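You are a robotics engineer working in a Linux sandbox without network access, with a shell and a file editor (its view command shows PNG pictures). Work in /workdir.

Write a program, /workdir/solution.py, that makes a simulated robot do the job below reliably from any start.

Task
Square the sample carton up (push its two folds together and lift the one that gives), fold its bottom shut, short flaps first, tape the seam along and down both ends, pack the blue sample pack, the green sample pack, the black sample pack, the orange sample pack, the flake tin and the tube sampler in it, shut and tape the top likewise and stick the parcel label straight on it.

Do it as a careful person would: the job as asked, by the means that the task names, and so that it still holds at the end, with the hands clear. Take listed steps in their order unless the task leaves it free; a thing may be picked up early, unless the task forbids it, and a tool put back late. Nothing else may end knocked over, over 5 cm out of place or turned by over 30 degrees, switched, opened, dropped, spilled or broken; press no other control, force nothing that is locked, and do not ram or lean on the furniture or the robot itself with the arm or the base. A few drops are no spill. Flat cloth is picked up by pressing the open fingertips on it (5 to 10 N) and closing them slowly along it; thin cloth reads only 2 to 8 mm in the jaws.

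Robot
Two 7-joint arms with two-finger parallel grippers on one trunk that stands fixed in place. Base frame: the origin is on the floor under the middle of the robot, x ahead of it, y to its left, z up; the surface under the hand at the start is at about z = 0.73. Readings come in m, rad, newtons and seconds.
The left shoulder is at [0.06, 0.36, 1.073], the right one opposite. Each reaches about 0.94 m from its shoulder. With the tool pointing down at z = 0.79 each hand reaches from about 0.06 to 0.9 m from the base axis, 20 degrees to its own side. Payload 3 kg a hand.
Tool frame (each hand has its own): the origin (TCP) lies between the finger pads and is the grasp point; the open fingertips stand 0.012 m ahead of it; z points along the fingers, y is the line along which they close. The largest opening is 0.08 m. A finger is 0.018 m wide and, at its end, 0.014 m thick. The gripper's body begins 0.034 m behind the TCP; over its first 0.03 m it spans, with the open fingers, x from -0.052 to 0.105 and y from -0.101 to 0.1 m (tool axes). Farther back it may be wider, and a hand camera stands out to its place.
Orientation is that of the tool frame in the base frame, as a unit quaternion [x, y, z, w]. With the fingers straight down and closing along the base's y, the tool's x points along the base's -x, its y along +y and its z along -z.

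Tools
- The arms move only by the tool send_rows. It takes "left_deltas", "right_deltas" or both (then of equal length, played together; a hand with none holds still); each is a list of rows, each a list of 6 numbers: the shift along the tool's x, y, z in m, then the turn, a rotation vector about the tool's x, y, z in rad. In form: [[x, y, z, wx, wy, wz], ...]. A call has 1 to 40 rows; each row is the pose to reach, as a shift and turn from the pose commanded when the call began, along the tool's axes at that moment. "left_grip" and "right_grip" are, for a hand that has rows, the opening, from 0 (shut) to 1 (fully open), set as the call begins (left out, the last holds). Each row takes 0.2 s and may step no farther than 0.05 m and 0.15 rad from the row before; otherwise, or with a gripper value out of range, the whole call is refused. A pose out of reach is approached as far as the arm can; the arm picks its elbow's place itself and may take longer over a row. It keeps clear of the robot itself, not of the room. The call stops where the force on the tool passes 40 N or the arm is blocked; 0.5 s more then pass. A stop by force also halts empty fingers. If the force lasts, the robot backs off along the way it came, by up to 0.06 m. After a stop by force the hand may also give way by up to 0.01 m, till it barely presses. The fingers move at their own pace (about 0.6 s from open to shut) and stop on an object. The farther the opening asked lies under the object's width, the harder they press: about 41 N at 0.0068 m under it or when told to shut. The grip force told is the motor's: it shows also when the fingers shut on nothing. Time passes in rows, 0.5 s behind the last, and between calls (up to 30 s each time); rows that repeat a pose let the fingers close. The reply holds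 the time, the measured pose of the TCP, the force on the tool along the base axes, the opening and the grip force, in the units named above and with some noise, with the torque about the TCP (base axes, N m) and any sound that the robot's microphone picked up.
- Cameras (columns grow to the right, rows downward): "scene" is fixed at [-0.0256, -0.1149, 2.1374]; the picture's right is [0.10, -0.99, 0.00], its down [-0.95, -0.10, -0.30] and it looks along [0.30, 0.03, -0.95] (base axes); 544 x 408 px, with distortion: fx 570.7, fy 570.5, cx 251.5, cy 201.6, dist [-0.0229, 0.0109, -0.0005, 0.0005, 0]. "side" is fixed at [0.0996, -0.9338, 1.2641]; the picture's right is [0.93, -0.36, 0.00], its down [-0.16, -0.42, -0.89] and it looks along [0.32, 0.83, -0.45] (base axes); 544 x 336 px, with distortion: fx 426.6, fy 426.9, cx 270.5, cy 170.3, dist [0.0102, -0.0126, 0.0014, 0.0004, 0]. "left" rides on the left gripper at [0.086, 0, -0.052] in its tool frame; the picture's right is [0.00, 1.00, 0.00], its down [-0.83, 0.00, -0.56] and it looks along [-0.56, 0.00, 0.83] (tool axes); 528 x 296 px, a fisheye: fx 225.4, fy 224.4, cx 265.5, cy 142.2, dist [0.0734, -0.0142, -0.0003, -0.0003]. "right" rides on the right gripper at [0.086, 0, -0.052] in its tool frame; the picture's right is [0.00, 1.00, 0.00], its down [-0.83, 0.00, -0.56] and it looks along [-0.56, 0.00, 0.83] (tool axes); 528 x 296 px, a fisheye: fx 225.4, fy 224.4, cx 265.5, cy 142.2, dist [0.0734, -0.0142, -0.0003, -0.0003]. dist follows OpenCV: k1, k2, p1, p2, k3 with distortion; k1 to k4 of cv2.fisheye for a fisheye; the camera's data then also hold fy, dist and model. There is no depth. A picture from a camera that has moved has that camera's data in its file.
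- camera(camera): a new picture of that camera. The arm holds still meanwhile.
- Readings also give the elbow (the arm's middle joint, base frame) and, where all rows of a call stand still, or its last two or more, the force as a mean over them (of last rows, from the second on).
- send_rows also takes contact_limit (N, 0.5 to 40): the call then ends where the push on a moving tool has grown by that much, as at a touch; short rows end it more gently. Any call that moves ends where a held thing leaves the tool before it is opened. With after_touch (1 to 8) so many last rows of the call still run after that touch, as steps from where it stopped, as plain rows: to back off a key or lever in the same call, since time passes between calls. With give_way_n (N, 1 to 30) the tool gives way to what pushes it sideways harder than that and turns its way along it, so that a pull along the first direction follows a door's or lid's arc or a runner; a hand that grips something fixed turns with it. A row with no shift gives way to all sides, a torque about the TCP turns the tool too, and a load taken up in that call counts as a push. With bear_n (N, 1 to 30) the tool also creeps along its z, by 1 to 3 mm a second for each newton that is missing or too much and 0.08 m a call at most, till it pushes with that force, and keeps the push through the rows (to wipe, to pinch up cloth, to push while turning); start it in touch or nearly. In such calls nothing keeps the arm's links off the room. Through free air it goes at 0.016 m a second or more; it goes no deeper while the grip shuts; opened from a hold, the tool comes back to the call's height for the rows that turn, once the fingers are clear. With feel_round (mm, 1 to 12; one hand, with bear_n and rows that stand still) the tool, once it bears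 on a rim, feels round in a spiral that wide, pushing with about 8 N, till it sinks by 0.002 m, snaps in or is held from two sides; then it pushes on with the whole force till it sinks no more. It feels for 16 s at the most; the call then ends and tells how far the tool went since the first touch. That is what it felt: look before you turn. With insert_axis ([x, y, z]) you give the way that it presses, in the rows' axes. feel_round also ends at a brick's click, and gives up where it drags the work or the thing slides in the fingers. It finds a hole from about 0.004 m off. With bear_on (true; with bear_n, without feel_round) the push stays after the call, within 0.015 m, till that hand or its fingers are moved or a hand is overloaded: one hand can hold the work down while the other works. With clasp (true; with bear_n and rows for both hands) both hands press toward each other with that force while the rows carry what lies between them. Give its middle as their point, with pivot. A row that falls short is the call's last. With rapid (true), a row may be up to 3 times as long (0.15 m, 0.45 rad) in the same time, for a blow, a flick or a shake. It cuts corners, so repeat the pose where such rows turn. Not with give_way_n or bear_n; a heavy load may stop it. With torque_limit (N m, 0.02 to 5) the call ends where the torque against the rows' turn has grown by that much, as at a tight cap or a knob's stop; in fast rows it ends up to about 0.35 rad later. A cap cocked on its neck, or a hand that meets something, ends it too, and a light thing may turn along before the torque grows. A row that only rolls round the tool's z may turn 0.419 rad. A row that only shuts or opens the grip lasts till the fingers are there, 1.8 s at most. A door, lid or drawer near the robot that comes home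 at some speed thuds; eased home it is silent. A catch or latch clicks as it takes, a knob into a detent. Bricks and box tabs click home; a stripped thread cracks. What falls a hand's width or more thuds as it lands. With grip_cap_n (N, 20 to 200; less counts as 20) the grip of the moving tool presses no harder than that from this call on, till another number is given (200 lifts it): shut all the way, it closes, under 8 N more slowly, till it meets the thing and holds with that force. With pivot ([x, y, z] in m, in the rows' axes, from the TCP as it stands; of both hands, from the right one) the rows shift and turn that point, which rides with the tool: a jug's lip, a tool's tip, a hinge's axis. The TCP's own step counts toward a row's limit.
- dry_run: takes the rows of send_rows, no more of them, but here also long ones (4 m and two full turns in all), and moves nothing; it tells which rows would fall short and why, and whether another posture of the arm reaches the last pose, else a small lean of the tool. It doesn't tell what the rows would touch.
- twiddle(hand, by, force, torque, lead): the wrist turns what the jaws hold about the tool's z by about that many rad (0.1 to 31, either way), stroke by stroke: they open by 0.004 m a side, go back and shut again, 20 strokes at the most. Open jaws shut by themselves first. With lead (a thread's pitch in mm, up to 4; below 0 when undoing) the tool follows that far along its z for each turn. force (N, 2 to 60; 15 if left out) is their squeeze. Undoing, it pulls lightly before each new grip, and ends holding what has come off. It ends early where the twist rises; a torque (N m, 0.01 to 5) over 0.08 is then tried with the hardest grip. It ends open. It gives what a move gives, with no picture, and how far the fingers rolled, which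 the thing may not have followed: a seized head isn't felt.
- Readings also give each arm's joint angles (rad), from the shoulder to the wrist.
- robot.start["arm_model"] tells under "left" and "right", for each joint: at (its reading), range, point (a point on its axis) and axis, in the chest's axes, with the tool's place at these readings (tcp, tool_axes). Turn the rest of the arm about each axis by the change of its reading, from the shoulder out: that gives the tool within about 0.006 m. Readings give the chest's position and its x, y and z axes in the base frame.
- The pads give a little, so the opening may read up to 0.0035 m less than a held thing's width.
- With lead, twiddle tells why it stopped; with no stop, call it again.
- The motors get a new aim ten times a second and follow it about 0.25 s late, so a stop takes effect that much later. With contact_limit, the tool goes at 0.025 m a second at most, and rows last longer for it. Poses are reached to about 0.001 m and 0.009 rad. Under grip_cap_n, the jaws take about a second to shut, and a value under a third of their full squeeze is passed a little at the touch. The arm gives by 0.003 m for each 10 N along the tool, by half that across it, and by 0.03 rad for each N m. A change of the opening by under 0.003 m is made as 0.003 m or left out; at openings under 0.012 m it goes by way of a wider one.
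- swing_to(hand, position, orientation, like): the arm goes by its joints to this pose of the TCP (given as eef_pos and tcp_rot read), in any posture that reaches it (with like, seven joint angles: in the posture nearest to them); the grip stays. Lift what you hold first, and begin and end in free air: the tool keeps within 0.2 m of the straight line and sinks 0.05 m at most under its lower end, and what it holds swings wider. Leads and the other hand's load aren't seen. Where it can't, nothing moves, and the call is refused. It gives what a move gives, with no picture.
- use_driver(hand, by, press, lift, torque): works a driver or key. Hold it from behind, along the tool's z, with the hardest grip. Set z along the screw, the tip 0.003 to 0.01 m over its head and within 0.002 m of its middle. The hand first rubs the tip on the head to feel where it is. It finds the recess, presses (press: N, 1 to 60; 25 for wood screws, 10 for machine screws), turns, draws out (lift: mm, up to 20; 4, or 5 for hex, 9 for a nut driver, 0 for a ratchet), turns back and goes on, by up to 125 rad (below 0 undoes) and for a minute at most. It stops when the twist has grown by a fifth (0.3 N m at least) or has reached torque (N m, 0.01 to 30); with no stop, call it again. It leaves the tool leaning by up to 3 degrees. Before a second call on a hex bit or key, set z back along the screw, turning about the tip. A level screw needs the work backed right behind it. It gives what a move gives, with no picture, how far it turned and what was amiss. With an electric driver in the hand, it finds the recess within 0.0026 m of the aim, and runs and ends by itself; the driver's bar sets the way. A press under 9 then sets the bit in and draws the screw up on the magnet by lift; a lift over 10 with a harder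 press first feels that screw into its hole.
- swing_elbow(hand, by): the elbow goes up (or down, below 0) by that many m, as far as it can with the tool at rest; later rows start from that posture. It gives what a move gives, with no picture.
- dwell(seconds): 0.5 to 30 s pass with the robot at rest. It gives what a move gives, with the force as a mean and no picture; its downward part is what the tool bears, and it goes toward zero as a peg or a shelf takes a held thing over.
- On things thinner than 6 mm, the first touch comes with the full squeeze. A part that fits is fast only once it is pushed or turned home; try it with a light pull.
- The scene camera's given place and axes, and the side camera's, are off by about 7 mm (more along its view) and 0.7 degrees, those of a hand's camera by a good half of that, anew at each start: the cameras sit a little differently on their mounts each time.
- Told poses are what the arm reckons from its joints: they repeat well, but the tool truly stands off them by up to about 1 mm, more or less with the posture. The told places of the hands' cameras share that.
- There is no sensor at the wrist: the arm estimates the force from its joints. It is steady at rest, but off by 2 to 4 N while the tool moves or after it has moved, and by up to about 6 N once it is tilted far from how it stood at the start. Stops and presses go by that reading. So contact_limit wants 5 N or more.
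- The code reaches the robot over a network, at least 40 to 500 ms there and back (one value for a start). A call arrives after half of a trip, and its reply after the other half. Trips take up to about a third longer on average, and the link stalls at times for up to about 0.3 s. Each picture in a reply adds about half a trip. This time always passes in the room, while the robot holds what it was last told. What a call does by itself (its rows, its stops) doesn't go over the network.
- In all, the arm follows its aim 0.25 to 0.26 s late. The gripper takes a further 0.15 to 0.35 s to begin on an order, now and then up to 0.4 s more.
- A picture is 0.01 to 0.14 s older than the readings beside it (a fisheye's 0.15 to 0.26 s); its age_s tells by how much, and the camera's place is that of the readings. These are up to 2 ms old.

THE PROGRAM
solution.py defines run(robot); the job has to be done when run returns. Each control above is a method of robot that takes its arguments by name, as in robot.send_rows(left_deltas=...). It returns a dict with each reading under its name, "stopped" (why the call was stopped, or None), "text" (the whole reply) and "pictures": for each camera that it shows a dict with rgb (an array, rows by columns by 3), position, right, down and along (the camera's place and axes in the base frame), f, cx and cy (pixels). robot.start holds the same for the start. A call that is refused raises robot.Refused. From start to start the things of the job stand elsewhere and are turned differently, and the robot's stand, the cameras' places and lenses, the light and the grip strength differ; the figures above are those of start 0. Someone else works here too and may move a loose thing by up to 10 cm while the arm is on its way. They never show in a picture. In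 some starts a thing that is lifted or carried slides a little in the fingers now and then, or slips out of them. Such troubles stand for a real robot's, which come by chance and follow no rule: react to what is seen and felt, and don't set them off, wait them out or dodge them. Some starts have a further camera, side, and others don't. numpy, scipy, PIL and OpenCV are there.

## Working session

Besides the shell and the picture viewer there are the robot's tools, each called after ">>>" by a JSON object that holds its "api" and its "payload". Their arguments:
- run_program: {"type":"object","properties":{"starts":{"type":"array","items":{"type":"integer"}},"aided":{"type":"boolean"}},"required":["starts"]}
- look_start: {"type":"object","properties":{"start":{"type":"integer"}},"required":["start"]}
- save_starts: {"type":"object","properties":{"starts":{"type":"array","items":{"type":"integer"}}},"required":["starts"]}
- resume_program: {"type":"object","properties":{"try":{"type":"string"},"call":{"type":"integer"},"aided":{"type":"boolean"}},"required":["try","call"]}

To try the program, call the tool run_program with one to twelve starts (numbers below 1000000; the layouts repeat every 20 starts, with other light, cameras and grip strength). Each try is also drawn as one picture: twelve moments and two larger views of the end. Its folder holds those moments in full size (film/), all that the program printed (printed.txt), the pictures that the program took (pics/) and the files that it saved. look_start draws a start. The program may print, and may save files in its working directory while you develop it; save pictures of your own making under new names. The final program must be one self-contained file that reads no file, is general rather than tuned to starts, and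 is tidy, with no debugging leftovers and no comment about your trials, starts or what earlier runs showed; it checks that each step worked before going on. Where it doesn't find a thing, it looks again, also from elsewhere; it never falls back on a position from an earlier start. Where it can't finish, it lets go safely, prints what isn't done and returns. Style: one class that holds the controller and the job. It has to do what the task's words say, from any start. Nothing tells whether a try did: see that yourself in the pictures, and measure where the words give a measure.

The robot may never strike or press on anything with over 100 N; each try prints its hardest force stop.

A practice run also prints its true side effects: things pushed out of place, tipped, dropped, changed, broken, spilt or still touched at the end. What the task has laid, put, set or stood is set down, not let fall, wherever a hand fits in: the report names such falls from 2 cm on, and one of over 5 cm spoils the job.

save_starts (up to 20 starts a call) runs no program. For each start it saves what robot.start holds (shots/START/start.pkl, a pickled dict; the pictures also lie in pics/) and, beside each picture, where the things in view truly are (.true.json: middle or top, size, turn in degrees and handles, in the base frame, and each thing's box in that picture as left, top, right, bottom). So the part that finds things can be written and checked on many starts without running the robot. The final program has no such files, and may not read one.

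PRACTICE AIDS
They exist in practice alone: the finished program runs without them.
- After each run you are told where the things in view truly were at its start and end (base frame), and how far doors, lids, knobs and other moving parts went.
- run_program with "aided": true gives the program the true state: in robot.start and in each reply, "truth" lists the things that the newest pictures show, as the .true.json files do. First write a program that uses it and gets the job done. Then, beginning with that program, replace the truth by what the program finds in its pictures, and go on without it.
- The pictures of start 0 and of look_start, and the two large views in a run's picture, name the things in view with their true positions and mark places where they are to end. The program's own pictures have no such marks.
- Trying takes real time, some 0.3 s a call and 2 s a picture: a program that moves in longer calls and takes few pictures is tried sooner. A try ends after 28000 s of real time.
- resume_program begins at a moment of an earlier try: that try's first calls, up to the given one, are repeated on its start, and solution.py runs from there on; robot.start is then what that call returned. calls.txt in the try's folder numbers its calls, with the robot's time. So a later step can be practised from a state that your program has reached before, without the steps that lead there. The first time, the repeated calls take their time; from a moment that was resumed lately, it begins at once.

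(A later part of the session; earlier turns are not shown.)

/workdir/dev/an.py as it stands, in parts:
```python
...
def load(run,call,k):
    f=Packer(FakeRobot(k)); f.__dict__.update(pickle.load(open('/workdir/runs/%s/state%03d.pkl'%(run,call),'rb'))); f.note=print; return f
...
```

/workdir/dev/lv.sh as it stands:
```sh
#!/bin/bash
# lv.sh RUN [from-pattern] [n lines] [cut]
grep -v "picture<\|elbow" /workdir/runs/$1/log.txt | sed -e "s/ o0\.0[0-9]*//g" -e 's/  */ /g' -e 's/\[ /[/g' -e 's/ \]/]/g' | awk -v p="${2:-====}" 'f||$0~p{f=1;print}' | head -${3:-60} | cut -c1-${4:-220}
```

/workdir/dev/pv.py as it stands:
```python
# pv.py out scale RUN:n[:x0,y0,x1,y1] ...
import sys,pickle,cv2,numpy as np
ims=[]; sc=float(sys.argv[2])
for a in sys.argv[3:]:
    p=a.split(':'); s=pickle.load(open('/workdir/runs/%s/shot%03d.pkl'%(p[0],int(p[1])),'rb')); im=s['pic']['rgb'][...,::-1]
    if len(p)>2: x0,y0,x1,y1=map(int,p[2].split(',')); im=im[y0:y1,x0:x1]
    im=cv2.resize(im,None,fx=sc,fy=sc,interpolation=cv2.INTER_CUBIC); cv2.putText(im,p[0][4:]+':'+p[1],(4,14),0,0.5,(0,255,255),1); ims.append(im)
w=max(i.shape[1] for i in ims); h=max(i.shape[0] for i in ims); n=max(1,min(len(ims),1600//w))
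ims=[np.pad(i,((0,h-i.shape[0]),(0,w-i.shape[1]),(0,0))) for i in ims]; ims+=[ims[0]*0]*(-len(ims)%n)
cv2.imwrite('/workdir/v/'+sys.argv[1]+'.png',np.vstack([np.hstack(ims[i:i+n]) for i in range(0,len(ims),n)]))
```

```bash
cd /workdir && for r in 40 41 42 45 58 43 50; do echo "#### $r"; dev/lv.sh 081_start$r "^==== 1 " 200 330 | sed '/==== end 1/q' | grep "^#[0-9]* [0-9]*s square_up\|TROUBLE\|bear<square" | sed 's/the commanded pose.*//; s/the force on the tool changed by as much as was asked/CL/' | head -$([ $r = 42 ] && echo 14 || echo 9); done; sed -n 36,44p src/p0b_ways.py
```

```text
#### 40
#24 37s square_up l p[0.4673 0.1175 0.7672] F[0.1 0.2 0.1] r p[0.4629 -0.2986 0.7728] F[0. 0.3 1.3] 
#25 38s square_up l p[0.4668 0.1183 0.7437] F[0.6 2.1 1.2] r p[0.4623 -0.2982 0.7491] F[0. 1.2 0.7] stopped in row 5 (left hand): CL; 
TROUBLE squaring the carton up something lies beside a fold
#39 63s square_up l p[0.4677 0.1179 0.7668] F[0.3 1.6 2.3] r p[0.4643 -0.2985 0.7726] F[-1.3 -0.4 2.5] 
#40 64s square_up l p[0.468 0.1179 0.7435] F[-2.6 3.1 6.6] r p[0.4644 -0.2981 0.747] F[1.8 -0.6 1.] 
#41 66s square_up l p[0.4682 0.1178 0.7434] F[-3.2 26.4 6.2] r p[0.4637 -0.2893 0.7473] F[-0.8 -31.5 6.3] 
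#42 73s square_up l p[0.4677 0.1153 0.7548] F[1.1 4.5 0.6] r p[0.4642 -0.1757 0.899] F[-0.2 -4.8 2.2] 
#43 79s square_up l p[0.468 0.1175 0.7545] F[1.8 11.5 0.3] r p[0.4642 -0.1764 0.8565] F[-0.9 -9.4 13.9] 
#44 82s bear<square_up l p[0.4684 0.1184 0.754] F[2.4 12.3 -0.9] r p[0.4657 -0.1768 0.8485] F[-3.8 -12.7 23.9] 
#### 41
#24 34s square_up l p[0.4252 0.1284 0.7679] F[-1.2 0.4 -1.2] r p[0.401 -0.2873 0.7715] F[2.1 -0.3 -0.5] 
#25 37s square_up l p[0.4256 0.1283 0.7432] F[-0.2 -0.6 0.5] r p[0.4018 -0.2873 0.7464] F[0.9 -0.2 -1.3] stopped in row 5 (left hand): CL; 
TROUBLE squaring the carton up something lies beside a fold
#38 63s square_up l p[0.4254 0.1288 0.7671] F[-1.3 0. -0.2] r p[0.4004 -0.2877 0.7715] F[1.3 -1.2 -0.8] 
#39 65s square_up l p[0.4258 0.1286 0.7432] F[-1.5 0.2 3.] r p[0.4003 -0.2878 0.7466] F[0.2 -0.7 0.1] 
#40 67s square_up l p[0.4261 0.128 0.7431] F[0.4 24.1 4.5] r p[0.4026 -0.2781 0.7468] F[-0.5 -30.6 2.] 
#41 74s square_up l p[0.4253 0.126 0.7549] F[-0.2 5.4 -1.2] r p[0.4103 -0.1659 0.8983] F[1.3 -5.9 0.3] 
#42 80s square_up r p[0.4109 -0.1654 0.8585] F[0.7 -2.5 2.7] stopped in row 24 (right hand): CL; 
#43 83s bear<square_up r p[0.4114 -0.1642 0.858] F[-6.5 -6.2 22.7] 
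#### 42
#44 95s square_up l p[0.3512 0.1252 0.768] F[0.2 0.1 -0.1] r p[0.3493 -0.29 0.7719] F[0.1 -0.6 0.9] 
#45 98s square_up l p[0.3509 0.1252 0.7435] F[0.1 -0.7 1.3] r p[0.3498 -0.2896 0.7467] F[-0.8 -0.2 1.4] stopped in row 5 (left hand): CL; 
TROUBLE squaring the carton up something lies beside a fold
#101 235s square_up l p[0.3502 0.1247 0.7686] F[-1.5 -0.8 0.2] r p[0.3487 -0.2907 0.7721] F[-0.6 1.8 0.2] 
#102 237s square_up l p[0.3515 0.1241 0.7435] F[0. -1.7 0.5] r p[0.3484 -0.2906 0.7469] F[0.2 2.4 0.4] stopped in row 5 (left hand): CL; 
TROUBLE squaring the carton up something lies beside a fold
#164 386s square_up l p[0.3508 0.1249 0.7681] F[0.1 -0.4 -0.1] r p[0.3491 -0.2904 0.7722] F[1.7 -0.7 -0.4] 
#165 389s square_up l p[0.3512 0.1247 0.7432] F[0.5 -0.3 0.5] r p[0.3486 -0.2902 0.7474] F[0. 0.7 -0.1] stopped in row 5 (left hand): CL; 
TROUBLE squaring the carton up something lies beside a fold
#### 45
#24 43s square_up l p[0.4534 0.0825 0.7679] F[-0.8 -0.6 0.5] r p[0.4971 -0.3331 0.7722] F[2.1 -1.6 0.1] 
#25 45s square_up l p[0.4538 0.0827 0.7428] F[0.1 -0.1 1.8] r p[0.4967 -0.333 0.7473] F[-0.1 -0.4 0.1] stopped in row 5 (left hand): the force on the tool passed its limit at 40 N (the readings are from after the stop); 
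TROUBLE squaring the carton up something lies beside a fold
#39 72s square_up l p[0.4541 0.0806 0.7684] F[-0.9 0.6 1.3] r p[0.4984 -0.3327 0.7725] F[0.7 -0.7 0.1] 
#40 73s square_up l p[0.4537 0.0799 0.7434] F[-0.1 -0.1 1.5] r p[0.4981 -0.3316 0.7475] F[1.1 0.4 -0.6] 
#41 76s square_up l p[0.454 0.0809 0.7429] F[-5.3 27.3 7.7] r p[0.4969 -0.3233 0.7477] F[6.2 -31.3 1.4] 
#42 82s square_up l p[0.4543 0.0779 0.7564] F[-0.3 5.1 -1.5] r p[0.4834 -0.2113 0.9001] F[1.6 -5.6 0.4] 
#43 88s square_up l p[0.4541 0.0796 0.7561] F[-1.5 9.7 -0.9] r p[0.4839 -0.2125 0.8562] F[0.8 -9.6 9.1] 
#44 91s bear<square_up l p[0.4543 0.0804 0.756] F[-0.5 11.2 -2.] r p[0.4857 -0.2125 0.8483] F[-1.1 -13.6 23.8] 
#### 58
#24 36s square_up l p[0.567 0.2255 0.768] F[-0.1 0.7 -0.2] r p[0.5649 -0.1911 0.7717] F[0. 1.1 0.7] 
#25 38s square_up l p[0.5671 0.2259 0.7442] F[1.7 -1.7 -0.2] r p[0.5649 -0.1916 0.747] F[-0.7 0.1 1.3] 
#26 40s square_up l p[0.5671 0.2237 0.7432] F[2.3 18.6 -0.7] r p[0.5652 -0.1829 0.746] F[-0.3 -23.3 3.8] 
#27 47s square_up l p[0.5666 0.2248 0.7575] F[1.1 9.3 0.5] r p[0.5665 -0.0697 0.8996] F[0. -7.7 3.7] 
#28 53s square_up r p[0.5673 -0.0689 0.8622] F[0.8 -3.6 4.2] stopped in row 24 (right hand): CL; 
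#29 56s bear<square_up l p[0.5663 0.2274 0.7567] F[1.3 8.1 -0.2] r p[0.5676 -0.0665 0.8612] F[-4.7 -6.6 26.3] 
#30 58s square_up l p[0.5672 0.2367 0.7857] F[0.7 1.1 -1.] r p[0.5674 -0.0648 0.8585] F[-1.9 0.5 21.7] 
#31 61s square_up l p[0.5675 0.069 0.9434] F[1.5 -0.5 -0.4] r p[0.5675 -0.0644 0.8585] F[-5. 0.9 23.5] 
#32 62s square_up l p[0.5683 0.0678 0.9167] F[-1.2 0.1 -0.5] r p[0.5675 -0.0645 0.8585] F[-4.4 0.8 22.9] 
#### 43
#24 40s square_up l p[0.528 0.1595 0.7672] F[0.7 -1.4 -1.4] r p[0.4554 -0.2515 0.7726] F[1.2 -1.5 -1.1] 
#25 42s square_up l p[0.5279 0.1586 0.7429] F[1.3 -0.7 1.] r p[0.4552 -0.251 0.7475] F[0.3 -2.2 -0.2] 
#26 44s square_up l p[0.5282 0.1582 0.7428] F[3.8 19.6 3.7] r p[0.4573 -0.2419 0.7465] F[-3.7 -27.1 0.4] 
#27 51s square_up l p[0.5276 0.1587 0.756] F[1.4 7.5 -0.6] r p[0.4787 -0.1318 0.9002] F[-0.1 -11.3 2.5] 
#28 57s square_up r p[0.4783 -0.1316 0.8593] F[1.9 -7.7 3.1] stopped in row 24 (right hand): CL; 
#29 60s bear<square_up r p[0.4791 -0.1288 0.8589] F[-4.4 -9.7 26.7] 
#30 62s square_up l p[0.5289 0.1704 0.7855] F[-0.6 -0.8 0.3] r p[0.4795 -0.128 0.8587] F[-3.7 -4.2 24.2] 
#31 65s square_up l p[0.5039 0.0032 0.9431] F[-0.4 -1.7 -0.9] r p[0.4797 -0.128 0.8587] F[-3.1 -3.9 24.] 
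#32 67s square_up l p[0.5032 0.0035 0.9152] F[-1.2 0.7 -1.3] r p[0.4797 -0.128 0.8587] F[-2.9 -3.9 23.7] 
#### 50
#24 33s square_up l p[0.5055 0.2147 0.7685] F[0. -0.7 0.7] r p[0.4431 -0.1966 0.7723] F[0.1 0.3 -0.2] 
#25 34s square_up l p[0.5056 0.2143 0.7442] F[-0.4 -1.8 0.2] r p[0.4432 -0.1971 0.7475] F[-0.4 0.2 -0.8] 
#26 36s square_up l p[0.5058 0.2133 0.7438] F[2.6 21.3 0.] r p[0.4447 -0.1887 0.7464] F[-4.7 -26.5 5.8] 
#27 43s square_up l p[0.5052 0.2116 0.7571] F[-0.4 6.2 -1.3] r p[0.4636 -0.0771 0.8991] F[-0.9 -7.6 0.6] 
#28 49s square_up l p[0.5058 0.2136 0.7574] F[0.6 10.1 -1.2] r p[0.4641 -0.0778 0.8565] F[-3.7 -9.4 9.4] 
#29 52s bear<square_up l p[0.5061 0.2144 0.7572] F[2.2 11.6 -2.6] r p[0.4655 -0.0779 0.8485] F[-2.7 -13.1 23.8] 
#30 53s square_up l p[0.506 0.2222 0.7866] F[-0.1 2.7 -3.6] r p[0.4663 -0.0744 0.848] F[-2.5 -4.4 24.] 
#31 56s square_up l p[0.4813 0.0498 0.9417] F[-0.1 -1. -0.3] r p[0.4668 -0.0727 0.8459] F[-1.5 1.2 23.3] 
#32 57s square_up l p[0.4813 0.0506 0.9141] F[-0.5 -0.3 0.] r p[0.4668 -0.0727 0.8459] F[-1.9 0.6 24.1] 
    top = at_tips(root + along * (aheads[-1] - 0.125) + Z * (WIDTH + 2 * CARD + 0.003), apart @ lean(-along, 15, -along))
    ways = pushing + [shifted(pushing[-1], Z * -0.047), shifted(pushing[-1], Z * 0.09 + along * 0.06)], standing + [top, shifted(top, -along * 0.09 - Z * 0.045)]
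    return {hand: raised(hand, way[0], 0.095) + way for hand, way in zip((pusher, OTHER[pusher]), ways)}


def beside(rim, out, points, aside=0):
    """A hand at one side of the carton: its tips' distance from the middle, their height over the rim, its lean."""
    return [at_tips(rim + out * reach + Z * height, spin(out, aside) @ lean(out, tilt, out)) for reach, height, tilt in points]
```

```bash
cd /workdir && grep -n "passed its limit" runs/081*/log.txt | sed 's/ o0\.0[0-9]*//g' | cut -c1-230; dev/lv.sh 081_start58 "^#31 " 22 260;  dev/lv.sh 081_start45 "^#44 " 14 260
```

```text
runs/081_start40/log.txt:523:#271 584s take_goods<pack  l p[0.2531 0.1883 0.7784] F[-0.2  0.4  1.1] stopped in row 6 (left hand): the force on the tool passed its limit at 40 N (the readings are from after the stop); the commanded
runs/081_start41/log.txt:590:#346 791s close_on_gun<take_gun<tape_seam  r p[ 0.424  -0.3521  0.7621] F[ 2.5  0.7 -0.3] stopped in row 10 (right hand): the force on the tool passed its limit at 40 N (the readings are from after the
runs/081_start45/log.txt:52:#25 45s square_up  l p[0.4538 0.0827 0.7428] F[ 0.1 -0.1  1.8] r p[ 0.4967 -0.333   0.7473] F[-0.1 -0.4  0.1] stopped in row 5 (left hand): the force on the tool passed its limit at 40 N (the readings a
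runs/081_start45/log.txt:86:#46 94s square_up  l p[0.4521 0.0928 0.8284] F[-1.8 -1.5  1.7] stopped in row 3 (right hand): the force on the tool passed its limit at 40 N (the readings are from after the stop); the commanded pose is
runs/081_start45/log.txt:88:TROUBLE squaring the carton up stopped in row 3 (right hand): the force on the tool passed its limit at 40 N (the readings are from after the stop); the commanded pose is now the measured one
runs/081_start58/log.txt:67:#35 70s overbend<square_up  l p[0.5696 0.121  0.8954] F[ 0.4 -1.8  0.6] stopped in row 10 (left hand): the force on the tool passed its limit at 40 N (the readings are from after the stop); the commande
runs/081_start58/log.txt:69:TROUBLE squaring the carton up stopped in row 10 (left hand): the force on the tool passed its limit at 40 N (the readings are from after the stop); the commanded pose is now the measured one
runs/081_start58/log.txt:114:#59 121s overbend<square_up  l p[0.5715 0.0803 0.9067] F[-0.7  0.8  7.5] stopped in row 10 (left hand): the force on the tool passed its limit at 43 N (the readings are from after the stop); the comman
runs/081_start58/log.txt:116:TROUBLE squaring the carton up stopped in row 10 (left hand): the force on the tool passed its limit at 43 N (the readings are from after the stop); the commanded pose is now the measured one
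#31 61s square_up l p[0.5675 0.069 0.9434] F[1.5 -0.5 -0.4] r p[0.5675 -0.0644 0.8585] F[-5. 0.9 23.5] 
#32 62s square_up l p[0.5683 0.0678 0.9167] F[-1.2 0.1 -0.5] r p[0.5675 -0.0645 0.8585] F[-4.4 0.8 22.9] 
#33 66s bear<square_up l p[0.5685 0.0677 0.9109] F[-2.3 0.1 14.6] r p[0.5677 -0.0645 0.8584] F[-4.2 0.6 24.1] 
 T c=[0.567,0.056,0.732],-90.0,0
#34 68s square_up l p[0.5686 0.0673 0.911] F[-2.3 -1.6 13.9] r p[0.5658 -0.1241 0.9742] F[-1.1 2.6 -0.7] 
#35 70s overbend<square_up l p[0.5696 0.121 0.8954] F[0.4 -1.8 0.6] stopped in row 10 (left hand): the force on the tool passed its limit at 40 N (the readings are from after the stop); the commanded pose is now the measured one
 T lw=116 rw=116 c=[0.568,0.048,0.732],-90.0,0 in=[0.523,0.048,0.813]
TROUBLE squaring the carton up stopped in row 10 (left hand): the force on the tool passed its limit at 40 N (the readings are from after the stop); the commanded pose is now the measured one
#36 73s back_off<back_off l p[0.5692 0.1331 0.9695] F[1.2 -0.6 -3.1] 
 T lw=53 rw=53 c=[0.568,0.05,0.732],-90.0,0 in=[0.524,0.05,0.813]
#37 75s back_off<back_off r p[0.5659 -0.1316 1.049] F[-0.3 0.6 -1.5] 
#38 77s glide<rise<park l p[0.5699 0.1331 1.0797] F[-0.5 -0.5 -0.7] 
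#39 80s glide<park<back_off l p[0.4198 0.4996 1.1009] F[0.4 -0.8 -1.2] 
#40 81s glide<rise<park r p[0.5656 -0.1317 1.0798] F[-0.3 1. -1.5] 
#41 84s glide<park<back_off r p[0.4191 -0.5003 1.1] F[2. 1.5 -0.1] 
rank (120,) [1. 1. 1. -1.4969]
#42 88s glide<approach<begin l p[0.5007 0.1532 1.0755] F[2.2 1.3 -2.5] r p[0.5018 -0.0656 1.076] F[1.1 1.3 -0.8] 
carton [0.5709 0.0474 -89.5255 97.2804] 0.281 [0.5533 -0.0281 -180.8897 91.5327] 0.274
carton [0.5679 0.0494 -89.469 52.7411] 0.863
carton [0.5587 0.0515 -89.4265 11.1074] 0.359 [0.5586 0.0515 -89.4199 11.0759] 0.359
carton [0.5679 0.0493 -89.4771 52.7581] 0.863
carton [0.5679 0.0494 -89.4777 52.7549] 0.863
#44 91s bear<square_up l p[0.4543 0.0804 0.756] F[-0.5 11.2 -2.] r p[0.4857 -0.2125 0.8483] F[-1.1 -13.6 23.8] 
#45 93s square_up l p[0.452 0.0886 0.7861] F[-0.1 3. -3.3] r p[0.4859 -0.2098 0.8482] F[-2.1 -6. 23.5] 
 T lw=104 rw=104 c=[0.475,-0.103,0.738],-84.0,3 in=[0.431,-0.112,0.819]
#46 94s square_up l p[0.4521 0.0928 0.8284] F[-1.8 -1.5 1.7] stopped in row 3 (right hand): the force on the tool passed its limit at 40 N (the readings are from after the stop); the commanded pose is now the measured one
 T lw=98 rw=98 c=[0.474,-0.097,0.732],-84.0,0 in=[0.429,-0.102,0.813]
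TROUBLE squaring the carton up stopped in row 3 (right hand): the force on the tool passed its limit at 40 N (the readings are from after the stop); the commanded pose is now the measured one
#47 96s back_off<back_off l p[0.4511 0.1016 0.9036] F[-0.7 -0.2 -0.9] 
#48 99s back_off<back_off r p[0.4869 -0.2176 0.9222] F[-1.6 -0.3 0.8] 
 T lw=47 rw=47 c=[0.468,-0.035,0.732],-84.0,0 in=[0.423,-0.04,0.813]
#49 101s glide<rise<park l p[0.4522 0.1012 1.0804] F[-0.2 -0.5 -0.4] 
#50 104s glide<park<back_off l p[0.4194 0.5 1.1013] F[-0.5 -0.6 1.] 
#51 106s glide<rise<park r p[0.4875 -0.2162 1.0782] F[1.1 -1. 0.6] 
#52 109s glide<park<back_off r p[0.4188 -0.4991 1.1001] F[0.8 1.1 0.3] 
rank (120,) [1. 1. 1. -1.4969]
```

```bash
cd /workdir && for d in runs/080_* runs/081_*; do echo "## $d"; grep -v "elbow" $d/log.txt | sed '/==== end 1/q' | grep -A1 "bear<square_up\|overbend<square" | grep -v "^--\|^carton\|^rank\|square_up  . p.* . p\|s square_up\|look<\|picture" | sed -e 's/ o0\.0[0-9]*//g; s/  */ /g; s/<square_up//; s/ in=.*//; s/rw=[0-9]* //; s/stopped in.*/STOP/; s/#[0-9]* [0-9]*s //' | tail -9 | head -7 | tr '\n' '|' | cut -c1-520; echo; done 2>/dev/null | tail -26
```

```text
bear r p[ 0.4791 -0.1288 0.8589] F[-4.4 -9.7 26.7] | T lw=96 rw=96| T c=[0.499,-0.014,0.732],-100.0,0|overbend l p[0.5201 0.0967 0.8629] F[-3.1 1.2 17.4] | T lw=135 c=[0.497,-0.028,0.742],-100.0,5|overbend l p[0.5213 0.0966 0.8628] F[-0.2 0.4 15.8] | T c=[0.498,-0.029,0.744],-100.0,6|

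## runs/081_start44
bear r p[ 0.3788 -0.1327 0.861 ] F[-6.3 -4.4 24.6] | T lw=93 c=[0.477,-0.062,0.732],-144.0,0|overbend l p[0.5653 0.0032 0.8628] F[-0.2 3.9 15.2] | T lw=135 c=[0.462,-0.075,0.747],-144.0,8|overbend l p[0.5657 0.0028 0.8626] F[ 1.3 2.2 14.7] | T c=[0.461,-0.077,0.749],-144.0,9|overbend l p[ 0.4891 -0.0504 0.9628] F[-0.2 1.3 -1.6] |

## runs/081_start45
 T c=[0.476,-0.087,0.732],-86.0,0|overbend l p[0.4673 0.0188 0.8637] F[-5.5 -2.8 22.6] | T lw=135 c=[0.477,-0.09,0.738],-86.0,3|overbend l p[0.4682 0.0189 0.8636] F[-3.2 -2.3 21.6] | T c=[0.477,-0.089,0.737],-86.0,3|overbend l p[ 0.4728 -0.0707 0.9631] F[-0.9 -0.3 0.7] | T lw=93 c=[0.476,-0.092,0.732],-86.0,0|

## runs/081_start46
bear r p[ 0.4743 -0.214 0.8586] F[-6. -4.5 26.1] |overbend l p[0.4608 0.0127 0.8634] F[-2.5 0. 19.4] | T lw=135 c=[0.47,-0.109,0.74],-86.0,4|overbend l p[0.4617 0.0127 0.8633] F[-0.4 0.3 19.7] | T c=[0.471,-0.11,0.74],-86.0,4|overbend l p[ 0.4673 -0.0775 0.9629] F[ 1.1 -1.7 1.2] | T lw=93 c=[0.47,-0.111,0.732],-86.0,0|

## runs/081_start47
 T lw=100 c=[0.417,0.044,0.734],-92.0,1|overbend l p[0.4139 0.1579 0.8635] F[-5.7 -0.1 29.8] | T lw=135 c=[0.417,0.046,0.74],-91.0,4|overbend l p[0.4159 0.1577 0.8638] F[-1.6 -0.6 28.7] | T c=[0.419,0.047,0.739],-91.0,4|overbend l p[0.4116 0.0675 0.9619] F[-0.7 1. 0.3] | T lw=93 c=[0.417,0.045,0.732],-91.0,0|

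## runs/081_start50
 T lw=100 c=[0.483,0.031,0.732],-98.0,0|overbend l p[0.4954 0.1437 0.8643] F[-7.1 -0.3 25. ] | T lw=135 c=[0.484,0.033,0.743],-98.0,5|overbend l p[0.497 0.1437 0.8641] F[-2.5 -0.8 23.7] | T c=[0.486,0.032,0.743],-98.0,6|overbend l p[0.4821 0.0535 0.9608] F[-0.9 -1. -0.9] | T lw=93 c=[0.483,0.03,0.732],-98.0,0|

## runs/081_start52
bear r p[ 0.4697 -0.1074 0.8584] F[-5.8 -8.1 25. ] | T lw=96 rw=96|overbend l p[0.5208 0.1157 0.8634] F[-4. 2.1 18.4] | T lw=135 c=[0.494,-0.003,0.739],-103.0,4|overbend l p[0.522 0.1159 0.8631] F[-0.4 1.4 17.7] | T c=[0.496,-0.003,0.739],-103.0,4|overbend l p[0.5001 0.0264 0.964 ] F[ 0.1 -1.5 0.5] |

## runs/081_start53
 T lw=100 rw=100|overbend l p[0.4964 0.1728 0.8637] F[-8.4 0.3 29.4] | T lw=135 c=[0.49,0.06,0.744],-94.0,6|overbend l p[0.4984 0.1727 0.8638] F[-2. -0.1 28. ] | T c=[0.493,0.059,0.745],-94.0,7|overbend l p[0.4888 0.0816 0.9596] F[ 0. 1.2 -2.6] | T lw=93 c=[0.491,0.058,0.732],-94.0,0|

## runs/081_start58
overbend l p[0.5715 0.0803 0.9067] F[-0.7 0.8 7.5] STOP| T lw=104 c=[0.574,0.013,0.732],-89.0,0| T lw=100 c=[0.576,-0.043,0.732],-89.0,0|overbend l p[0.5738 0.0712 0.8639] F[-3.5 0. 25.8] | T lw=135 c=[0.576,-0.042,0.742],-89.0,5|overbend l p[0.5752 0.0718 0.8639] F[ 0.3 0.2 24.5] | T c=[0.578,-0.043,0.743],-89.0,6|
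```

```bash
cd /workdir && grep -n "held thing left" runs/081*/log.txt | grep -v TROUBLE | sed 's/ o0\.0[0-9]*//g; s/  */ /g; s/the held thing left.*heard/ heard/; s/the held thing left.*//' | cut -c1-220; dev/lv.sh 081_start47 "^==== 6 " 150 200 | grep -A42 -m1 "held thing left"
```

```text
runs/081_start40/log.txt:717:#380 781s take_goods<pack l p[0.3104 0.3147 0.8667] F[ 0.3 1. -1.8] stopped in row 4 (left hand): 
runs/081_start40/log.txt:755:#403 817s squeeze<grip_gently<take_goods l p[0.3063 0.3126 0.764 ] F[-1.4 0.7 2.3] stopped in row 6 (left hand): 
runs/081_start43/log.txt:219:#111 278s take_gun<tape_seam r p[ 0.4592 -0.302 1.1083] F[ 2.3 -1.8 -2. ] g24 M[-0.05 0.25 -0.22] heard: thud / stopped in row 11 (right hand): 
runs/081_start43/log.txt:631:#343 793s glide<approach<over_stack l p[0.4408 0.1812 0.9837] F[-0.1 -0.5 0.4] heard: thud / stopped in row 7 (left hand): 
runs/081_start44/log.txt:460:#260 656s take_gun<tape_seam r p[ 0.4309 -0.3431 0.8061] F[-0.3 -1.3 0.3] g17 M[-0.17 0.03 0.01] stopped in row 6 (right hand): 
runs/081_start44/log.txt:496:#289 720s take_gun<tape_seam r p[ 0.4324 -0.3407 0.9292] F[-0.6 -0.8 -0.8] g18 M[-0.11 0.03 0.08] heard: thud / stopped in row 5 (right hand): 
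runs/081_start47/log.txt:244:#123 266s take_gun<tape_seam r p[ 0.4173 -0.2546 0.8992] F[ 1.6 -0.9 2. ] g16 M[-0.09 0.17 0.08] stopped in row 4 (right hand): 
runs/081_start47/log.txt:298:#164 341s take_gun<tape_seam r p[ 0.4194 -0.2547 1.0507] F[-0.7 1.3 1.2] g16 M[0.14 0.01 0.17] heard: thud / stopped in row 10 (right hand): 
#123 266s take_gun<tape_seam r p[0.4173 -0.2546 0.8992] F[1.6 -0.9 2.] g16 M[-0.09 0.17 0.08] stopped in row 4 (right hand): the held thing left the tool; the commanded pose is now the measured one
TROUBLE taping the bottom stopped in row 4 (right hand): the held thing left the tool; the commanded pose is now the measured one
#124 269s back_off<back_off l p[0.4206 0.5075 1.1755] F[-1.2 0.1 0.8] 
#125 271s back_off<back_off r p[0.4169 -0.2624 0.9741] F[1.3 -0.8 1.4] 
#126 272s glide<park<approach l p[0.4198 0.4997 1.1006] F[-1.6 -0.9 4.3] 
#127 273s glide<approach<see_gun r p[0.4172 -0.2546 0.8877] F[2.1 0.3 3.7] 
gun [0.4622 -0.2479 -9.1325] 0.846 0.967
#129 275s glide<approach<see_gun r p[0.3904 -0.2629 0.8863] F[0.5 0. -0.1] 
gun [0.4618 -0.248 -9.1104] 0.834 0.985
rank (array([0.04, 0. , 0.]),) [0.3456 0.3031 0.3147 0.3271]
rank (0,) [0.2607 0.9336]
#131 276s glide<approach<begin r p[0.3706 -0.2595 0.8111] F[0.2 -1.3 0.7] 
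#132 277s close_on_gun<free_gun<take_gun r p[0.3705 -0.2593 0.8111] F[0.7 -1.2 1.4] 
#133 279s close_on_gun<free_gun<take_gun r p[0.3705 -0.2594 0.7756] F[1.4 0.1 1.7] 
#134 282s squeeze<close_on_gun<free_gun r p[0.3707 -0.2595 0.7756] F[1.9 0.4 2.6] 
#135 284s free_gun<take_gun<put_gun_back r p[0.41 -0.2599 0.7757] F[1.8 0.5 0.1] 
#136 286s squeeze<free_gun<take_gun r p[0.41 -0.2599 0.7758] F[1.3 0.3 0.1] 
#137 287s free_gun<take_gun<put_gun_back r p[0.4097 -0.2601 0.8253] F[1.9 -0.4 1.1] 
#138 288s glide<approach<see_gun r p[0.4296 -0.2629 0.8864] F[1.7 -1.5 -0.3] 
gun [0.5022 -0.2435 -8.7141] 0.836 1.0
#140 291s close_on_gun<take_gun<put_gun_back r p[0.4219 -0.2575 0.7992] F[1.1 0.1 1.3] 
#141 294s close_on_gun<take_gun<put_gun_back r p[0.4309 -0.2585 0.7567] F[-0.4 0. 1.7] 
#142 296s squeeze<close_on_gun<take_gun r p[0.4315 -0.2588 0.7578] F[0.8 -0.2 4.6] 
#143 298s take_gun<put_gun_back<back_off r p[0.4308 -0.2595 0.8071] F[2.1 -0.5 -2.6] g21 M[0.06 0.44 0.15] 
#144 300s take_gun<put_gun_back<back_off r p[0.4296 -0.2592 1.1076] F[0.7 -1.4 -3.4] g21 M[-0.08 0.37 0.11] 
#145 301s glide<approach<put_gun_back r p[0.4173 -0.2581 1.1076] F[2.3 0.7 -2.8] g21 M[0.11 0.46 -0.06] 
#146 306s put_gun_back<back_off<back_off r p[0.4189 -0.2584 0.7877] F[0.4 0.5 -0.3] g21 M[0.19 -0.07 -0.07] 
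#147 311s put_gun_back<back_off<back_off r p[0.4193 -0.2579 0.7584] F[0.8 2.2 0.] g21 M[0.27 0.08 -0.12] stopped in row 21 (right hand): the force on the tool changed by as much as was asked; the comm
#148 313s squeeze<release<put_gun_back r p[0.4182 -0.2581 0.7583] F[0.8 1. 1.8] 
#149 314s put_gun_back<back_off<back_off r p[0.4135 -0.258 0.7584] F[1.5 -0.2 0.] 
#150 315s put_gun_back<back_off<back_off r p[0.4133 -0.2584 0.8031] F[0.7 -0.5 -0.1] 
#151 317s glide<rise<park r p[0.4122 -0.2587 1.0797] F[0.3 -0.8 -0.4] 
#153 320s glide<park<back_off r p[0.4205 -0.5002 1.1007] F[2.8 -2.1 1.2] 
rank (120,) [1. 1. 1. -1.4969]
#154 324s glide<approach<begin l p[0.35 0.1513 1.1153] F[-2. 0.6 1.5] r p[0.3499 -0.0683 1.1157] F[0.8 -0.1 0.4] 
carton [0.4143 0.0416 39.7723 89.2472 48.4917 82.7716 49.5791 90.2005 0.1815] 0.789
NOT WORKED taping the bottom
places 366 [0.4143 0.0416 39.7723] 0.843
#157 327s glide<park<approach l p[0.4202 0.5008 1.1019] F[-2. -0.4 1.3] 
#158 330s glide<approach<see_gun r p[0.4193 -0.2589 0.8878] F[1.2 0.2 0.7] 
gun [0.4881 -0.2294 -1.0792] 0.825 0.957
#160 332s close_on_gun<take_gun<tape_seam r p[0.4098 -0.2537 0.7987] F[1. -1.3 1.9] 
#161 335s close_on_gun<take_gun<tape_seam r p[0.4192 -0.2537 0.7569] F[0. -1.2 0.4] 
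```

```bash
cd /workdir && dev/lv.sh 081_start47 "^#164 " 48 230; ls runs/081_start47/pics | grep png | tr '\n' ' ' | cut -c600-1400
```

```text
#164 341s take_gun<tape_seam r p[0.4194 -0.2547 1.0507] F[-0.7 1.3 1.2] g16 M[0.14 0.01 0.17] heard: thud / stopped in row 10 (right hand): the held thing left the tool; the commanded pose is now the measured one
TROUBLE taping the bottom stopped in row 10 (right hand): the held thing left the tool; the commanded pose is now the measured one
#165 344s back_off<back_off l p[0.4203 0.5083 1.177] F[-0.5 -1.6 -0.2] 
#166 346s back_off<back_off r p[0.4189 -0.2625 1.1262] F[0.7 0.1 -0.2] 
#167 347s glide<park<approach l p[0.4193 0.4997 1.1004] F[-1.6 0.8 3.2] 
#168 349s glide<approach<see_gun r p[0.4194 -0.2541 0.8868] F[2. -0.4 1.9] 
gun [0.4841 -0.2559 19.2273] 0.835 0.696
#170 350s glide<approach<see_gun r p[0.4281 -0.3031 0.888] F[0.4 -0.9 1.6] 
gun [0.4818 -0.2585 19.971] 0.828 0.912
rank (array([0., 0., 0.]),) [-0.1607 -0.1568 -0.1636 -0.1667]
#172 353s close_on_gun<take_gun<put_gun_back r p[0.4179 -0.309 0.7986] F[2.1 -0.9 1.7] 
#173 355s close_on_gun<take_gun<put_gun_back r p[0.4182 -0.3098 0.7707] F[1.4 1.3 0.8] stopped in row 8 (right hand): the force on the tool changed by as much as was asked; the commanded pose now lies on the row's line, as far alo
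#174 357s glide<rise<park r p[0.4175 -0.3109 1.0797] F[2.4 1.9 0.5] 
#175 360s glide<park<back_off r p[0.4208 -0.499 1.1003] F[1.5 0.2 0.7] 
rank (120,) [1. 1. 1. -1.4969]
#176 363s glide<approach<begin l p[0.351 0.1511 1.1153] F[-2.7 0.2 1.6] r p[0.3518 -0.0686 1.1134] F[0.5 -0.2 1.9] 
carton [0.4144 0.0419 39.6528 89.263 48.4268 82.7716 50.0335 90.542 0.1815] 0.78
NOT WORKED taping the bottom
#179 366s glide<park<approach l p[0.4183 0.5009 1.0994] F[-1.3 -2.3 1.3] 
#180 369s glide<approach<see_gun r p[0.4249 -0.3073 0.8872] F[0.6 -0.3 0.3] 
gun [0.4835 -0.2576 20.4232] 0.815 0.971
#182 371s close_on_gun<take_gun<put_gun_back r p[0.4205 -0.3094 0.7984] F[1.1 -0.6 -0.3] 
#183 373s close_on_gun<take_gun<put_gun_back r p[0.4212 -0.3094 0.7709] F[0.9 0. -0.9] stopped in row 8 (right hand): the force on the tool changed by as much as was asked; the commanded pose now lies on the row's line, as far alo
TROUBLE taping the bottom the tape gun was not caught
#184 375s back_off<back_off l p[0.4184 0.5081 1.1752] F[-0.3 0.2 0.] 
#185 378s back_off<back_off r p[0.4211 -0.3168 0.8461] F[0.3 -0.2 1.4] 
#186 379s glide<park<approach l p[0.4199 0.4995 1.101] F[-1.9 0. 1.8] 
#187 380s glide<approach<see_gun r p[0.4278 -0.3058 0.8868] F[0.8 -0.7 -0.2] 
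gun [0.4819 -0.2581 20.399] 0.823 0.985
#189 382s close_on_gun<take_gun<put_gun_back r p[0.4185 -0.3088 0.7992] F[-0.1 0.5 0.8] 
#190 385s close_on_gun<take_gun<put_gun_back r p[0.4189 -0.3084 0.7714] F[1.9 -0.4 0.7] stopped in row 8 (right hand): the force on the tool changed by as much as was asked; the commanded pose now lies on the row's line, as far al
#191 387s glide<rise<park r p[0.4194 -0.309 1.0799] F[1.3 0.9 -1.1] 
#192 389s glide<park<back_off r p[0.4194 -0.5002 1.1013] F[1.6 0.3 2.7] 
rank (120,) [1. 1. 1. -1.4969]
#193 392s glide<approach<begin l p[0.3504 0.1514 1.1144] F[-1.6 0.2 0.7] r p[0.3527 -0.0677 1.1139] F[2.4 -0.1 0.6] 
carton [0.4142 0.0419 39.7965 89.1181 48.3771 84.681 49.8024 90.0396 0.1815] 0.783
NOT WORKED taping the bottom
#197 396s glide<park<approach l p[0.4206 0.5003 1.1009] F[-2. 1.5 1.8] 
#198 398s glide<approach<see_gun r p[0.4266 -0.3069 0.8873] F[2.3 -0.7 0.2] 
gun [0.4831 -0.2573 20.5685] 0.815 0.958
#200 401s close_on_gun<take_gun<put_gun_back r p[0.4197 -0.3088 0.7994] F[0.8 0.4 1.2] 
#201 403s close_on_gun<take_gun<put_gun_back r p[0.4194 -0.309 0.771] F[-0.5 -0.3 0.2] stopped in row 8 (right hand): the force on the tool changed by as much as was asked; the commanded pose now lies on the row's line, as far alo
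TROUBLE taping the bottom the tape gun was not caught
#202 405s back_off<back_off l p[0.421 0.5084 1.1768] F[-1.4 -0.2 0.7] 
#203 408s back_off<back_off r p[0.4195 -0.3175 0.8455] F[1.2 -0.4 2.2] 
#204 408s glide<park<approach l p[0.4202 0.4996 1.1] F[-2.9 0.5 2.8] 
#205 410s glide<approach<see_gun r p[0.428 -0.3057 0.8871] F[2. -0.3 1.] 
gun [0.4818 -0.2579 20.3573] 0.826 0.986
3_right.png 204_right.png 206_right.png 212_left.png 213_right.png 217_right.png 224_right.png 232_left.png 233_right.png 236_right.png 244_right.png 250_left.png 251_right.png 
```

```bash
cd /workdir && cat src/p3_find.py
```

```text
    def seek(self, views, measure, shape, start, reach, turns, step=0.01):
        """Shift and turn shape(x, y, yaw, ...) to where a measure is highest within its outline and lowest without."""
        span = np.arange(-reach, reach + 1e-6, step)
        shifts = np.array([(x, y, 0) for x in span for y in span if np.hypot(x, y) <= reach + 1e-6])
        scores = np.zeros((len(turns), len(shifts)))
        for view, (row, turn) in product(views, enumerate(turns)):
            blocks = shape(*start[:2], start[2] + turn, *start[3:])
            owners, places, _, out = self.outline_points(view, blocks, None, 0.025)
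            if len(owners):
                pixels = self.project(view, self.block_points(blocks, owners, places) + shifts[:, None])
                for gap in (-6, -2.5, 2.5, 6):
                    free = self.sample(view['free'], pixels + out * gap) * self.sample(view['free'], pixels - out * gap)
                    scores[row] -= np.sign(gap) * (free * self.sample(measure(view), pixels + out * gap)).mean(1)
        row, column = np.unravel_index(scores.argmax(), scores.shape)
        return start + np.r_[shifts[column, :2], turns[row], np.zeros(len(start) - 3)]

    # ------------------------------------------------------------------ finding things

    @staticmethod
    def painted(view, *paints):
        """1 where the nearest of the known colours is one of these."""
        if 'paints' not in view:
            apart = (np.dstack([view['hue'], view['light']])[:, :, None] - np.float32([*PAINTS.values()])) * (1, 1, 0.25)
            nearness = np.exp(-(apart ** 2).sum(3) / 0.03) + 1e-30
            view['paints'] = dict(zip(PAINTS, np.moveaxis(nearness / nearness.sum(2, keepdims=True), 2, 0)))
        return sum(view['paints'][paint] for paint in set(paints))

    def foreign(self, view):
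        """1 on whatever has neither the table top's colour nor that of wood and card."""
        return 1 - np.maximum(self.hued(view, CARD_HUE, 0.13), self.hued(view, (0, 0), 0.07))

    def red(self, view):
        return np.clip((view['hue'][..., 0] - 0.45) / 0.3, 0, 1) * np.clip((view['hue'][..., 1] + 0.35) / 0.2, 0, 1)

    def white(self, view):
        return np.clip(view['light'] / 0.4, 0, 1.2) * self.hued(view, WHITE_HUE, 0.2)

    def picture(self, hand):
        return self.read_picture(hand, self.call('camera', camera=hand)['pictures'][hand])

    def look(self, targets, azimuths, tilt, distance):
        """Views of a target for each hand that has one, from the first side that is well within reach (mirrored for the right hand)."""
        def build(azimuth):
            return {hand: [viewpoint(target, azimuth * OUTWARD[hand][1], tilt, distance)] for hand, target in targets.items()}

        self.begin(build, zip(azimuths), 0.08)
        return [self.picture(hand) for hand in targets]

    def find_flat_carton(self, views, around, reach):
        """Middle of the lower long wall and the turn toward the fold that gives, or None."""
        size = (LENGTH + WIDTH + CARD, WALL + 2 * FLAP)
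        score, (x, y, yaw) = self.search(views, self.brown, TABLE + 0.008, size, around, reach, range(0, 180, 3), 0.005, 0.015)
        if score < 0.45:
            return None
        # The slit between the upper flaps lies nearer to the fold that stays.
        slits = np.array([[[vec(x, y, TABLE + 0.008) + spin(Z, yaw + turn) @ (along, across, 0)
                            for across in np.r_[-0.12:-0.06:0.005, 0.06:0.12:0.005]]
                           for along in np.arange(-0.05, -0.02, 0.001)] for turn in (0, 180)])
        light = self.values_at(views, lambda view: view['light'], slits)[0].mean(2)
        yaw += 180 * (light.min(1) - np.median(light, 1)).argmin()
        return vec(*(vec(x, y, 0) - heading(yaw) * WIDTH / 2)[:2], wrap(yaw), 2)

    def find_board(self, views, around):
        def covered(view):
            return 1 - self.hued(view, (0, 0), 0.1)

        guess = self.search(views, covered, TABLE + BOARD[2], BOARD, around, 0.15, range(0, 180, 3), 0.005, 0.015)[1]
        return self.fit(views, covered, flat_blocks(TABLE, BOARD), guess, (0.005, 0.005, 3), (5, 3, 2))[0]

    def find_goods(self, views, item, around, reach, foot=None):
        """Place and turn of one of the goods and the height that it lies at, or None.

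        Down in the carton it is harder to make out, and green in the shade there looks like the table top.
        """
        name, size, paint, least, _ = item
        sure, paints = 0.7 if foot else 1, (paint, 'table') if foot and paint == 'green' else (paint,)

        def looks(view):
            return self.painted(view, *paints, 'white') + self.painted(view, *paints) * 0.15 / least * (paint != 'white')

        taken = [place for other, place in self.goods.items() if other != name and place is not None]
        score, guess = self.search(views, looks, (foot or TABLE + BOARD[2]) + size[2], size, around, reach, range(0, 180, 5),
                                   rim=0.009, taken=taken)
        on_board = meets(vec(*guess[:2], 1), -Z[None], flat_blocks(TABLE, BOARD)(*self.places['board']))[0]
        foot = foot or TABLE + BOARD[2] * on_board
        place, share = self.fit(views, self.foreign, flat_blocks(foot, size), guess, (0.005, 0.005, 4), (4, 3, 2), 0.005)
        top = vec(*place[:2], foot + size[2]) + np.array(list(product(*np.outer(size[:2], np.linspace(-0.45, 0.45, 12)), [0]))) @ spin(Z, -place[2])
        marked = self.values_at(views, lambda view: self.painted(view, *paints), top)[0].mean()
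        self.note(name, place, score, share, marked)
        return np.r_[place, foot] if score > 0.58 * sure and share > 0.45 * sure and marked > least * sure else None

    def find_gun(self, views, around, reach):
        """Place of the red disc on the tape gun's roll and the gun's turn, or None."""
        score, guess = self.search(views, self.red, GUN_LEVEL + 0.023, (0.055, 0.055), around, reach, (0,), rim=0.02)
        guess = self.seek(views, self.red, gun_blocks, guess, 0.005, range(-180, 180, 6), 0.005)
        place, share = self.fit(views, self.red, gun_blocks, guess, (0.01, 0.01, 5), (6, 4, 3, 2), 0.006)
        self.note('gun', place, score, share)
        return place if score > 0.4 and share > 0.4 else None

    def find_label(self, views, around, reach, height=FEEDER, yaw=0):
        """Place of the label's middle and its turn, or None."""
        score, guess = self.search(views, self.white, TABLE + height, LABEL, around, reach, yaw + np.arange(-45, 46, 3))
        place, share = self.fit(views, self.white, flat_blocks(TABLE + height, (*LABEL, 0.0004)), guess,
                                (0.005, 0.005, 4), (4, 3, 2), 0.005)
        self.note('label', place, score, share)
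        return place if score > 0.4 and share > 0.4 else None

    def find_leaflet(self, views, around):
        guess = self.seek(views, self.white, leaflet_blocks, vec(*around[:2], 0), 0.15, range(-20, 21, 4), 0.0125)
        return self.fit(views, self.white, leaflet_blocks, guess, (0.02, 0.02, 5), (6, 4, 3), 0.015)[0]

    def note(self, *items):
        pass
```

```bash
cd /workdir && python3 dev/pv.py a 1.25 081_start47:171 081_start47:181; python3 - <<'E'
import pickle
for n in (159,171,181):
    s=pickle.load(open('/workdir/runs/081_start47/shot%03d.pkl'%n,'rb'))
    for t in s['truth']:
        if 'gun' in t['name'] or 'label' in t['name']: print(n,{k:v for k,v in t.items() if k!='box'})
E
grep -n "^{'board" runs/081_start47/log.txt
```

```text
159 {'name': 'parcel label', 'centre': [0.508, -0.407, 0.805], 'size': [0.076, 0.114, 0.0], 'yaw': -93.0, 'tilt': 0, 'foot_top_z': [0.804, 0.806]}
159 {'name': 'red tape gun', 'centre': [0.452, -0.242, 0.759], 'size': [0.307, 0.125, 0.058], 'yaw': -1.0, 'tilt': 0, 'foot_top_z': [0.73, 0.788], 'handles': [[0.358, -0.257, 0.759]]}
159 {'name': 'label feeder', 'centre': [0.534, -0.409, 0.767], 'size': [0.12, 0.118, 0.075], 'yaw': -93.0, 'tilt': 0, 'foot_top_z': [0.73, 0.805]}
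171 {'name': 'parcel label', 'centre': [0.508, -0.407, 0.805], 'size': [0.076, 0.114, 0.0], 'yaw': -93.0, 'tilt': 0, 'foot_top_z': [0.804, 0.806]}
171 {'name': 'red tape gun', 'centre': [0.453, -0.282, 0.759], 'size': [0.307, 0.125, 0.058], 'yaw': 20.0, 'tilt': 0, 'foot_top_z': [0.73, 0.788], 'handles': [[0.371, -0.33, 0.759]]}
171 {'name': 'label feeder', 'centre': [0.534, -0.409, 0.767], 'size': [0.12, 0.118, 0.075], 'yaw': -93.0, 'tilt': 0, 'foot_top_z': [0.73, 0.805]}
181 {'name': 'parcel label', 'centre': [0.508, -0.407, 0.805], 'size': [0.076, 0.114, 0.0], 'yaw': -93.0, 'tilt': 0, 'foot_top_z': [0.804, 0.806]}
181 {'name': 'red tape gun', 'centre': [0.453, -0.282, 0.759], 'size': [0.307, 0.125, 0.058], 'yaw': 20.0, 'tilt': 0, 'foot_top_z': [0.73, 0.788], 'handles': [[0.371, -0.33, 0.759]]}
181 {'name': 'label feeder', 'centre': [0.534, -0.409, 0.767], 'size': [0.12, 0.118, 0.075], 'yaw': -93.0, 'tilt': 0, 'foot_top_z': [0.73, 0.805]}
20:{'board': array([ 0.4397,  0.3493, -0.0913]), 'gun': array([ 0.4741, -0.2363,  0.0379]), 'label': array([ 0.5044, -0.4037, -2.9857]), 'leaflet': array([ 0.6514,  0.0003, -2.0893])}
```

View /workdir/v/a.png

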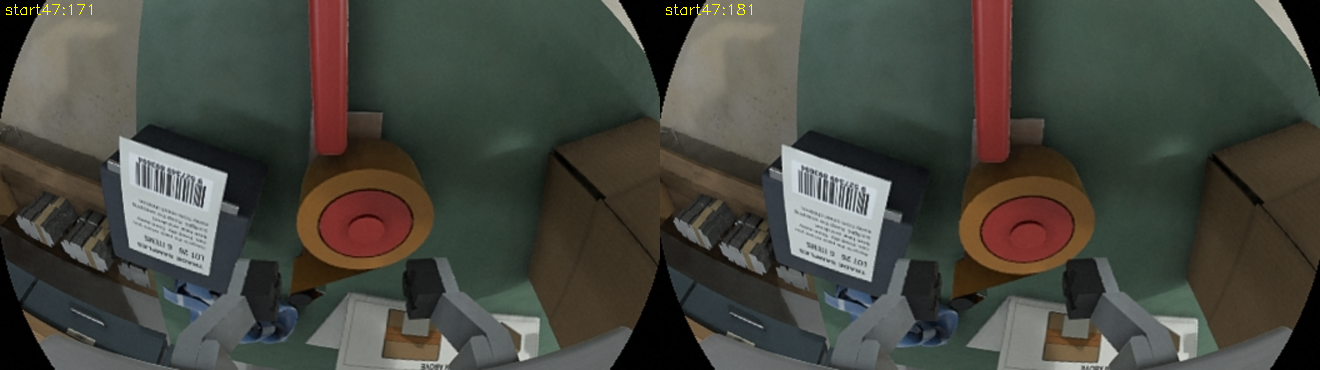

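```bash
cd /workdir && dev/lv.sh 081_start41 "^#341 " 12 230; python3 - <<'E'
import pickle,glob
for f in sorted(glob.glob('/workdir/runs/081_start41/shot3[45]*.pkl')):
    s=pickle.load(open(f,'rb'))
    for t in s['truth']:
        if 'gun' in t['name'] or 'feeder' in t['name']: print(s['n'],{k:v for k,v in t.items() if k not in('box','size')})
E
dev/lv.sh 081_start43 "^#343 " 30 230 | grep -v "^ T"; grep -h "^flake tin\|^tube sampler\|sample pack \[" runs/081_*/log.txt | awk '{n=NF; if ($(n-3)+0<0.74 || 1) print}' | grep -c .
```

```text
344 {'name': 'red tape gun', 'centre': [0.466, -0.333, 0.759], 'yaw': 4.0, 'tilt': 0, 'foot_top_z': [0.73, 0.788], 'handles': [[0.374, -0.357, 0.759]]}
344 {'name': 'label feeder', 'centre': [0.416, -0.513, 0.767], 'yaw': -97.0, 'tilt': 0, 'foot_top_z': [0.73, 0.805]}
#343 793s glide<approach<over_stack l p[0.4408 0.1812 0.9837] F[-0.1 -0.5 0.4] heard: thud / stopped in row 7 (left hand): the held thing left the tool; the commanded pose is now the measured one
TROUBLE packing the flake tin stopped in row 7 (left hand): the held thing left the tool; the commanded pose is now the measured one
#344 796s back_off<back_off l p[0.4409 0.1847 1.0579] F[0.5 0.5 -0.5] 
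#345 799s back_off<back_off r p[0.4195 -0.5074 1.1755] F[3.4 -1.6 -3.4] 
#346 800s glide<rise<park l p[0.4412 0.1845 1.0802] F[-0.2 0.1 -0.6] 
#347 802s glide<park<back_off l p[0.4207 0.5001 1.1009] F[-0.4 0.5 0.2] 
#349 805s glide<park<back_off r p[0.4198 -0.5 1.1001] F[3.4 -4. -1.3] 
rank (120,) [1. 1. 1. -1.4969]
#350 809s glide<approach<begin l p[0.4001 0.0549 1.051] F[0.8 -0.2 -0.7] r p[0.4003 -0.1642 1.0504] F[2.9 -3.6 -1.7] 
carton [0.4663 -0.0536 -20.1236 90.5237 -62.5123 -56.1082 -61.8288 -54.1773 0.104] 0.703
rank ('left', 1) [1. 0.3 0.3734 1.]
#353 811s glide<rise<park r p[0.4004 -0.1646 1.0805] F[1.1 -2.8 -2.1] 
#354 814s glide<park<approach r p[0.4194 -0.4991 1.1009] F[3.8 -3.6 -0.4] 
#355 818s glide<approach<over_stack l p[0.4809 -0.0577 0.9861] F[0.1 -0.1 -0.8] 
carton [0.4662 -0.0537 -20.155 89.0622 -55.703 -53.5395 -62.1136 -54.3618 0.104] 0.724
flake tin [0.5054 -0.0698 71.1264] 0.455 0.581 0.526
==== end 14 packing the flake tin True call 356 cpu 1.469
==== 15 packing the tube sampler
places 199 [0.4662 -0.0537 -20.155] 1.15
rank ('left', 180) [1. -0.3267 -2. -2.]
#357 823s glide<approach<take_goods l p[0.556 0.3768 0.9016] F[-0.7 -0.9 0.] 
tube sampler [0.5514 0.3776 177.1245] 1.064 1.0 0.218
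#359 825s take_goods<pack l p[0.5556 0.3766 0.8047] F[0.5 0. -0.1] 
#360 828s take_goods<pack l p[0.5558 0.3767 0.7732] F[-0.4 -0.8 0.8] 
#361 830s squeeze<grip_gently<take_goods l p[0.5558 0.3766 0.7732] F[-0.4 -0.9 0.7] 
#362 832s squeeze<grip_gently<take_goods l p[0.5558 0.3766 0.7732] F[-0.3 -1. 0.8] 
#363 834s squeeze<grip_gently<take_goods l p[0.5558 0.3766 0.7732] F[-0.4 -1. 0.9] 
#364 835s take_goods<pack l p[0.5555 0.3766 0.7947] F[0. -0.7 -1.1] 
#365 839s take_goods<pack l p[0.5556 0.3756 0.9924] F[-1.2 -1.4 0.] 
107
```

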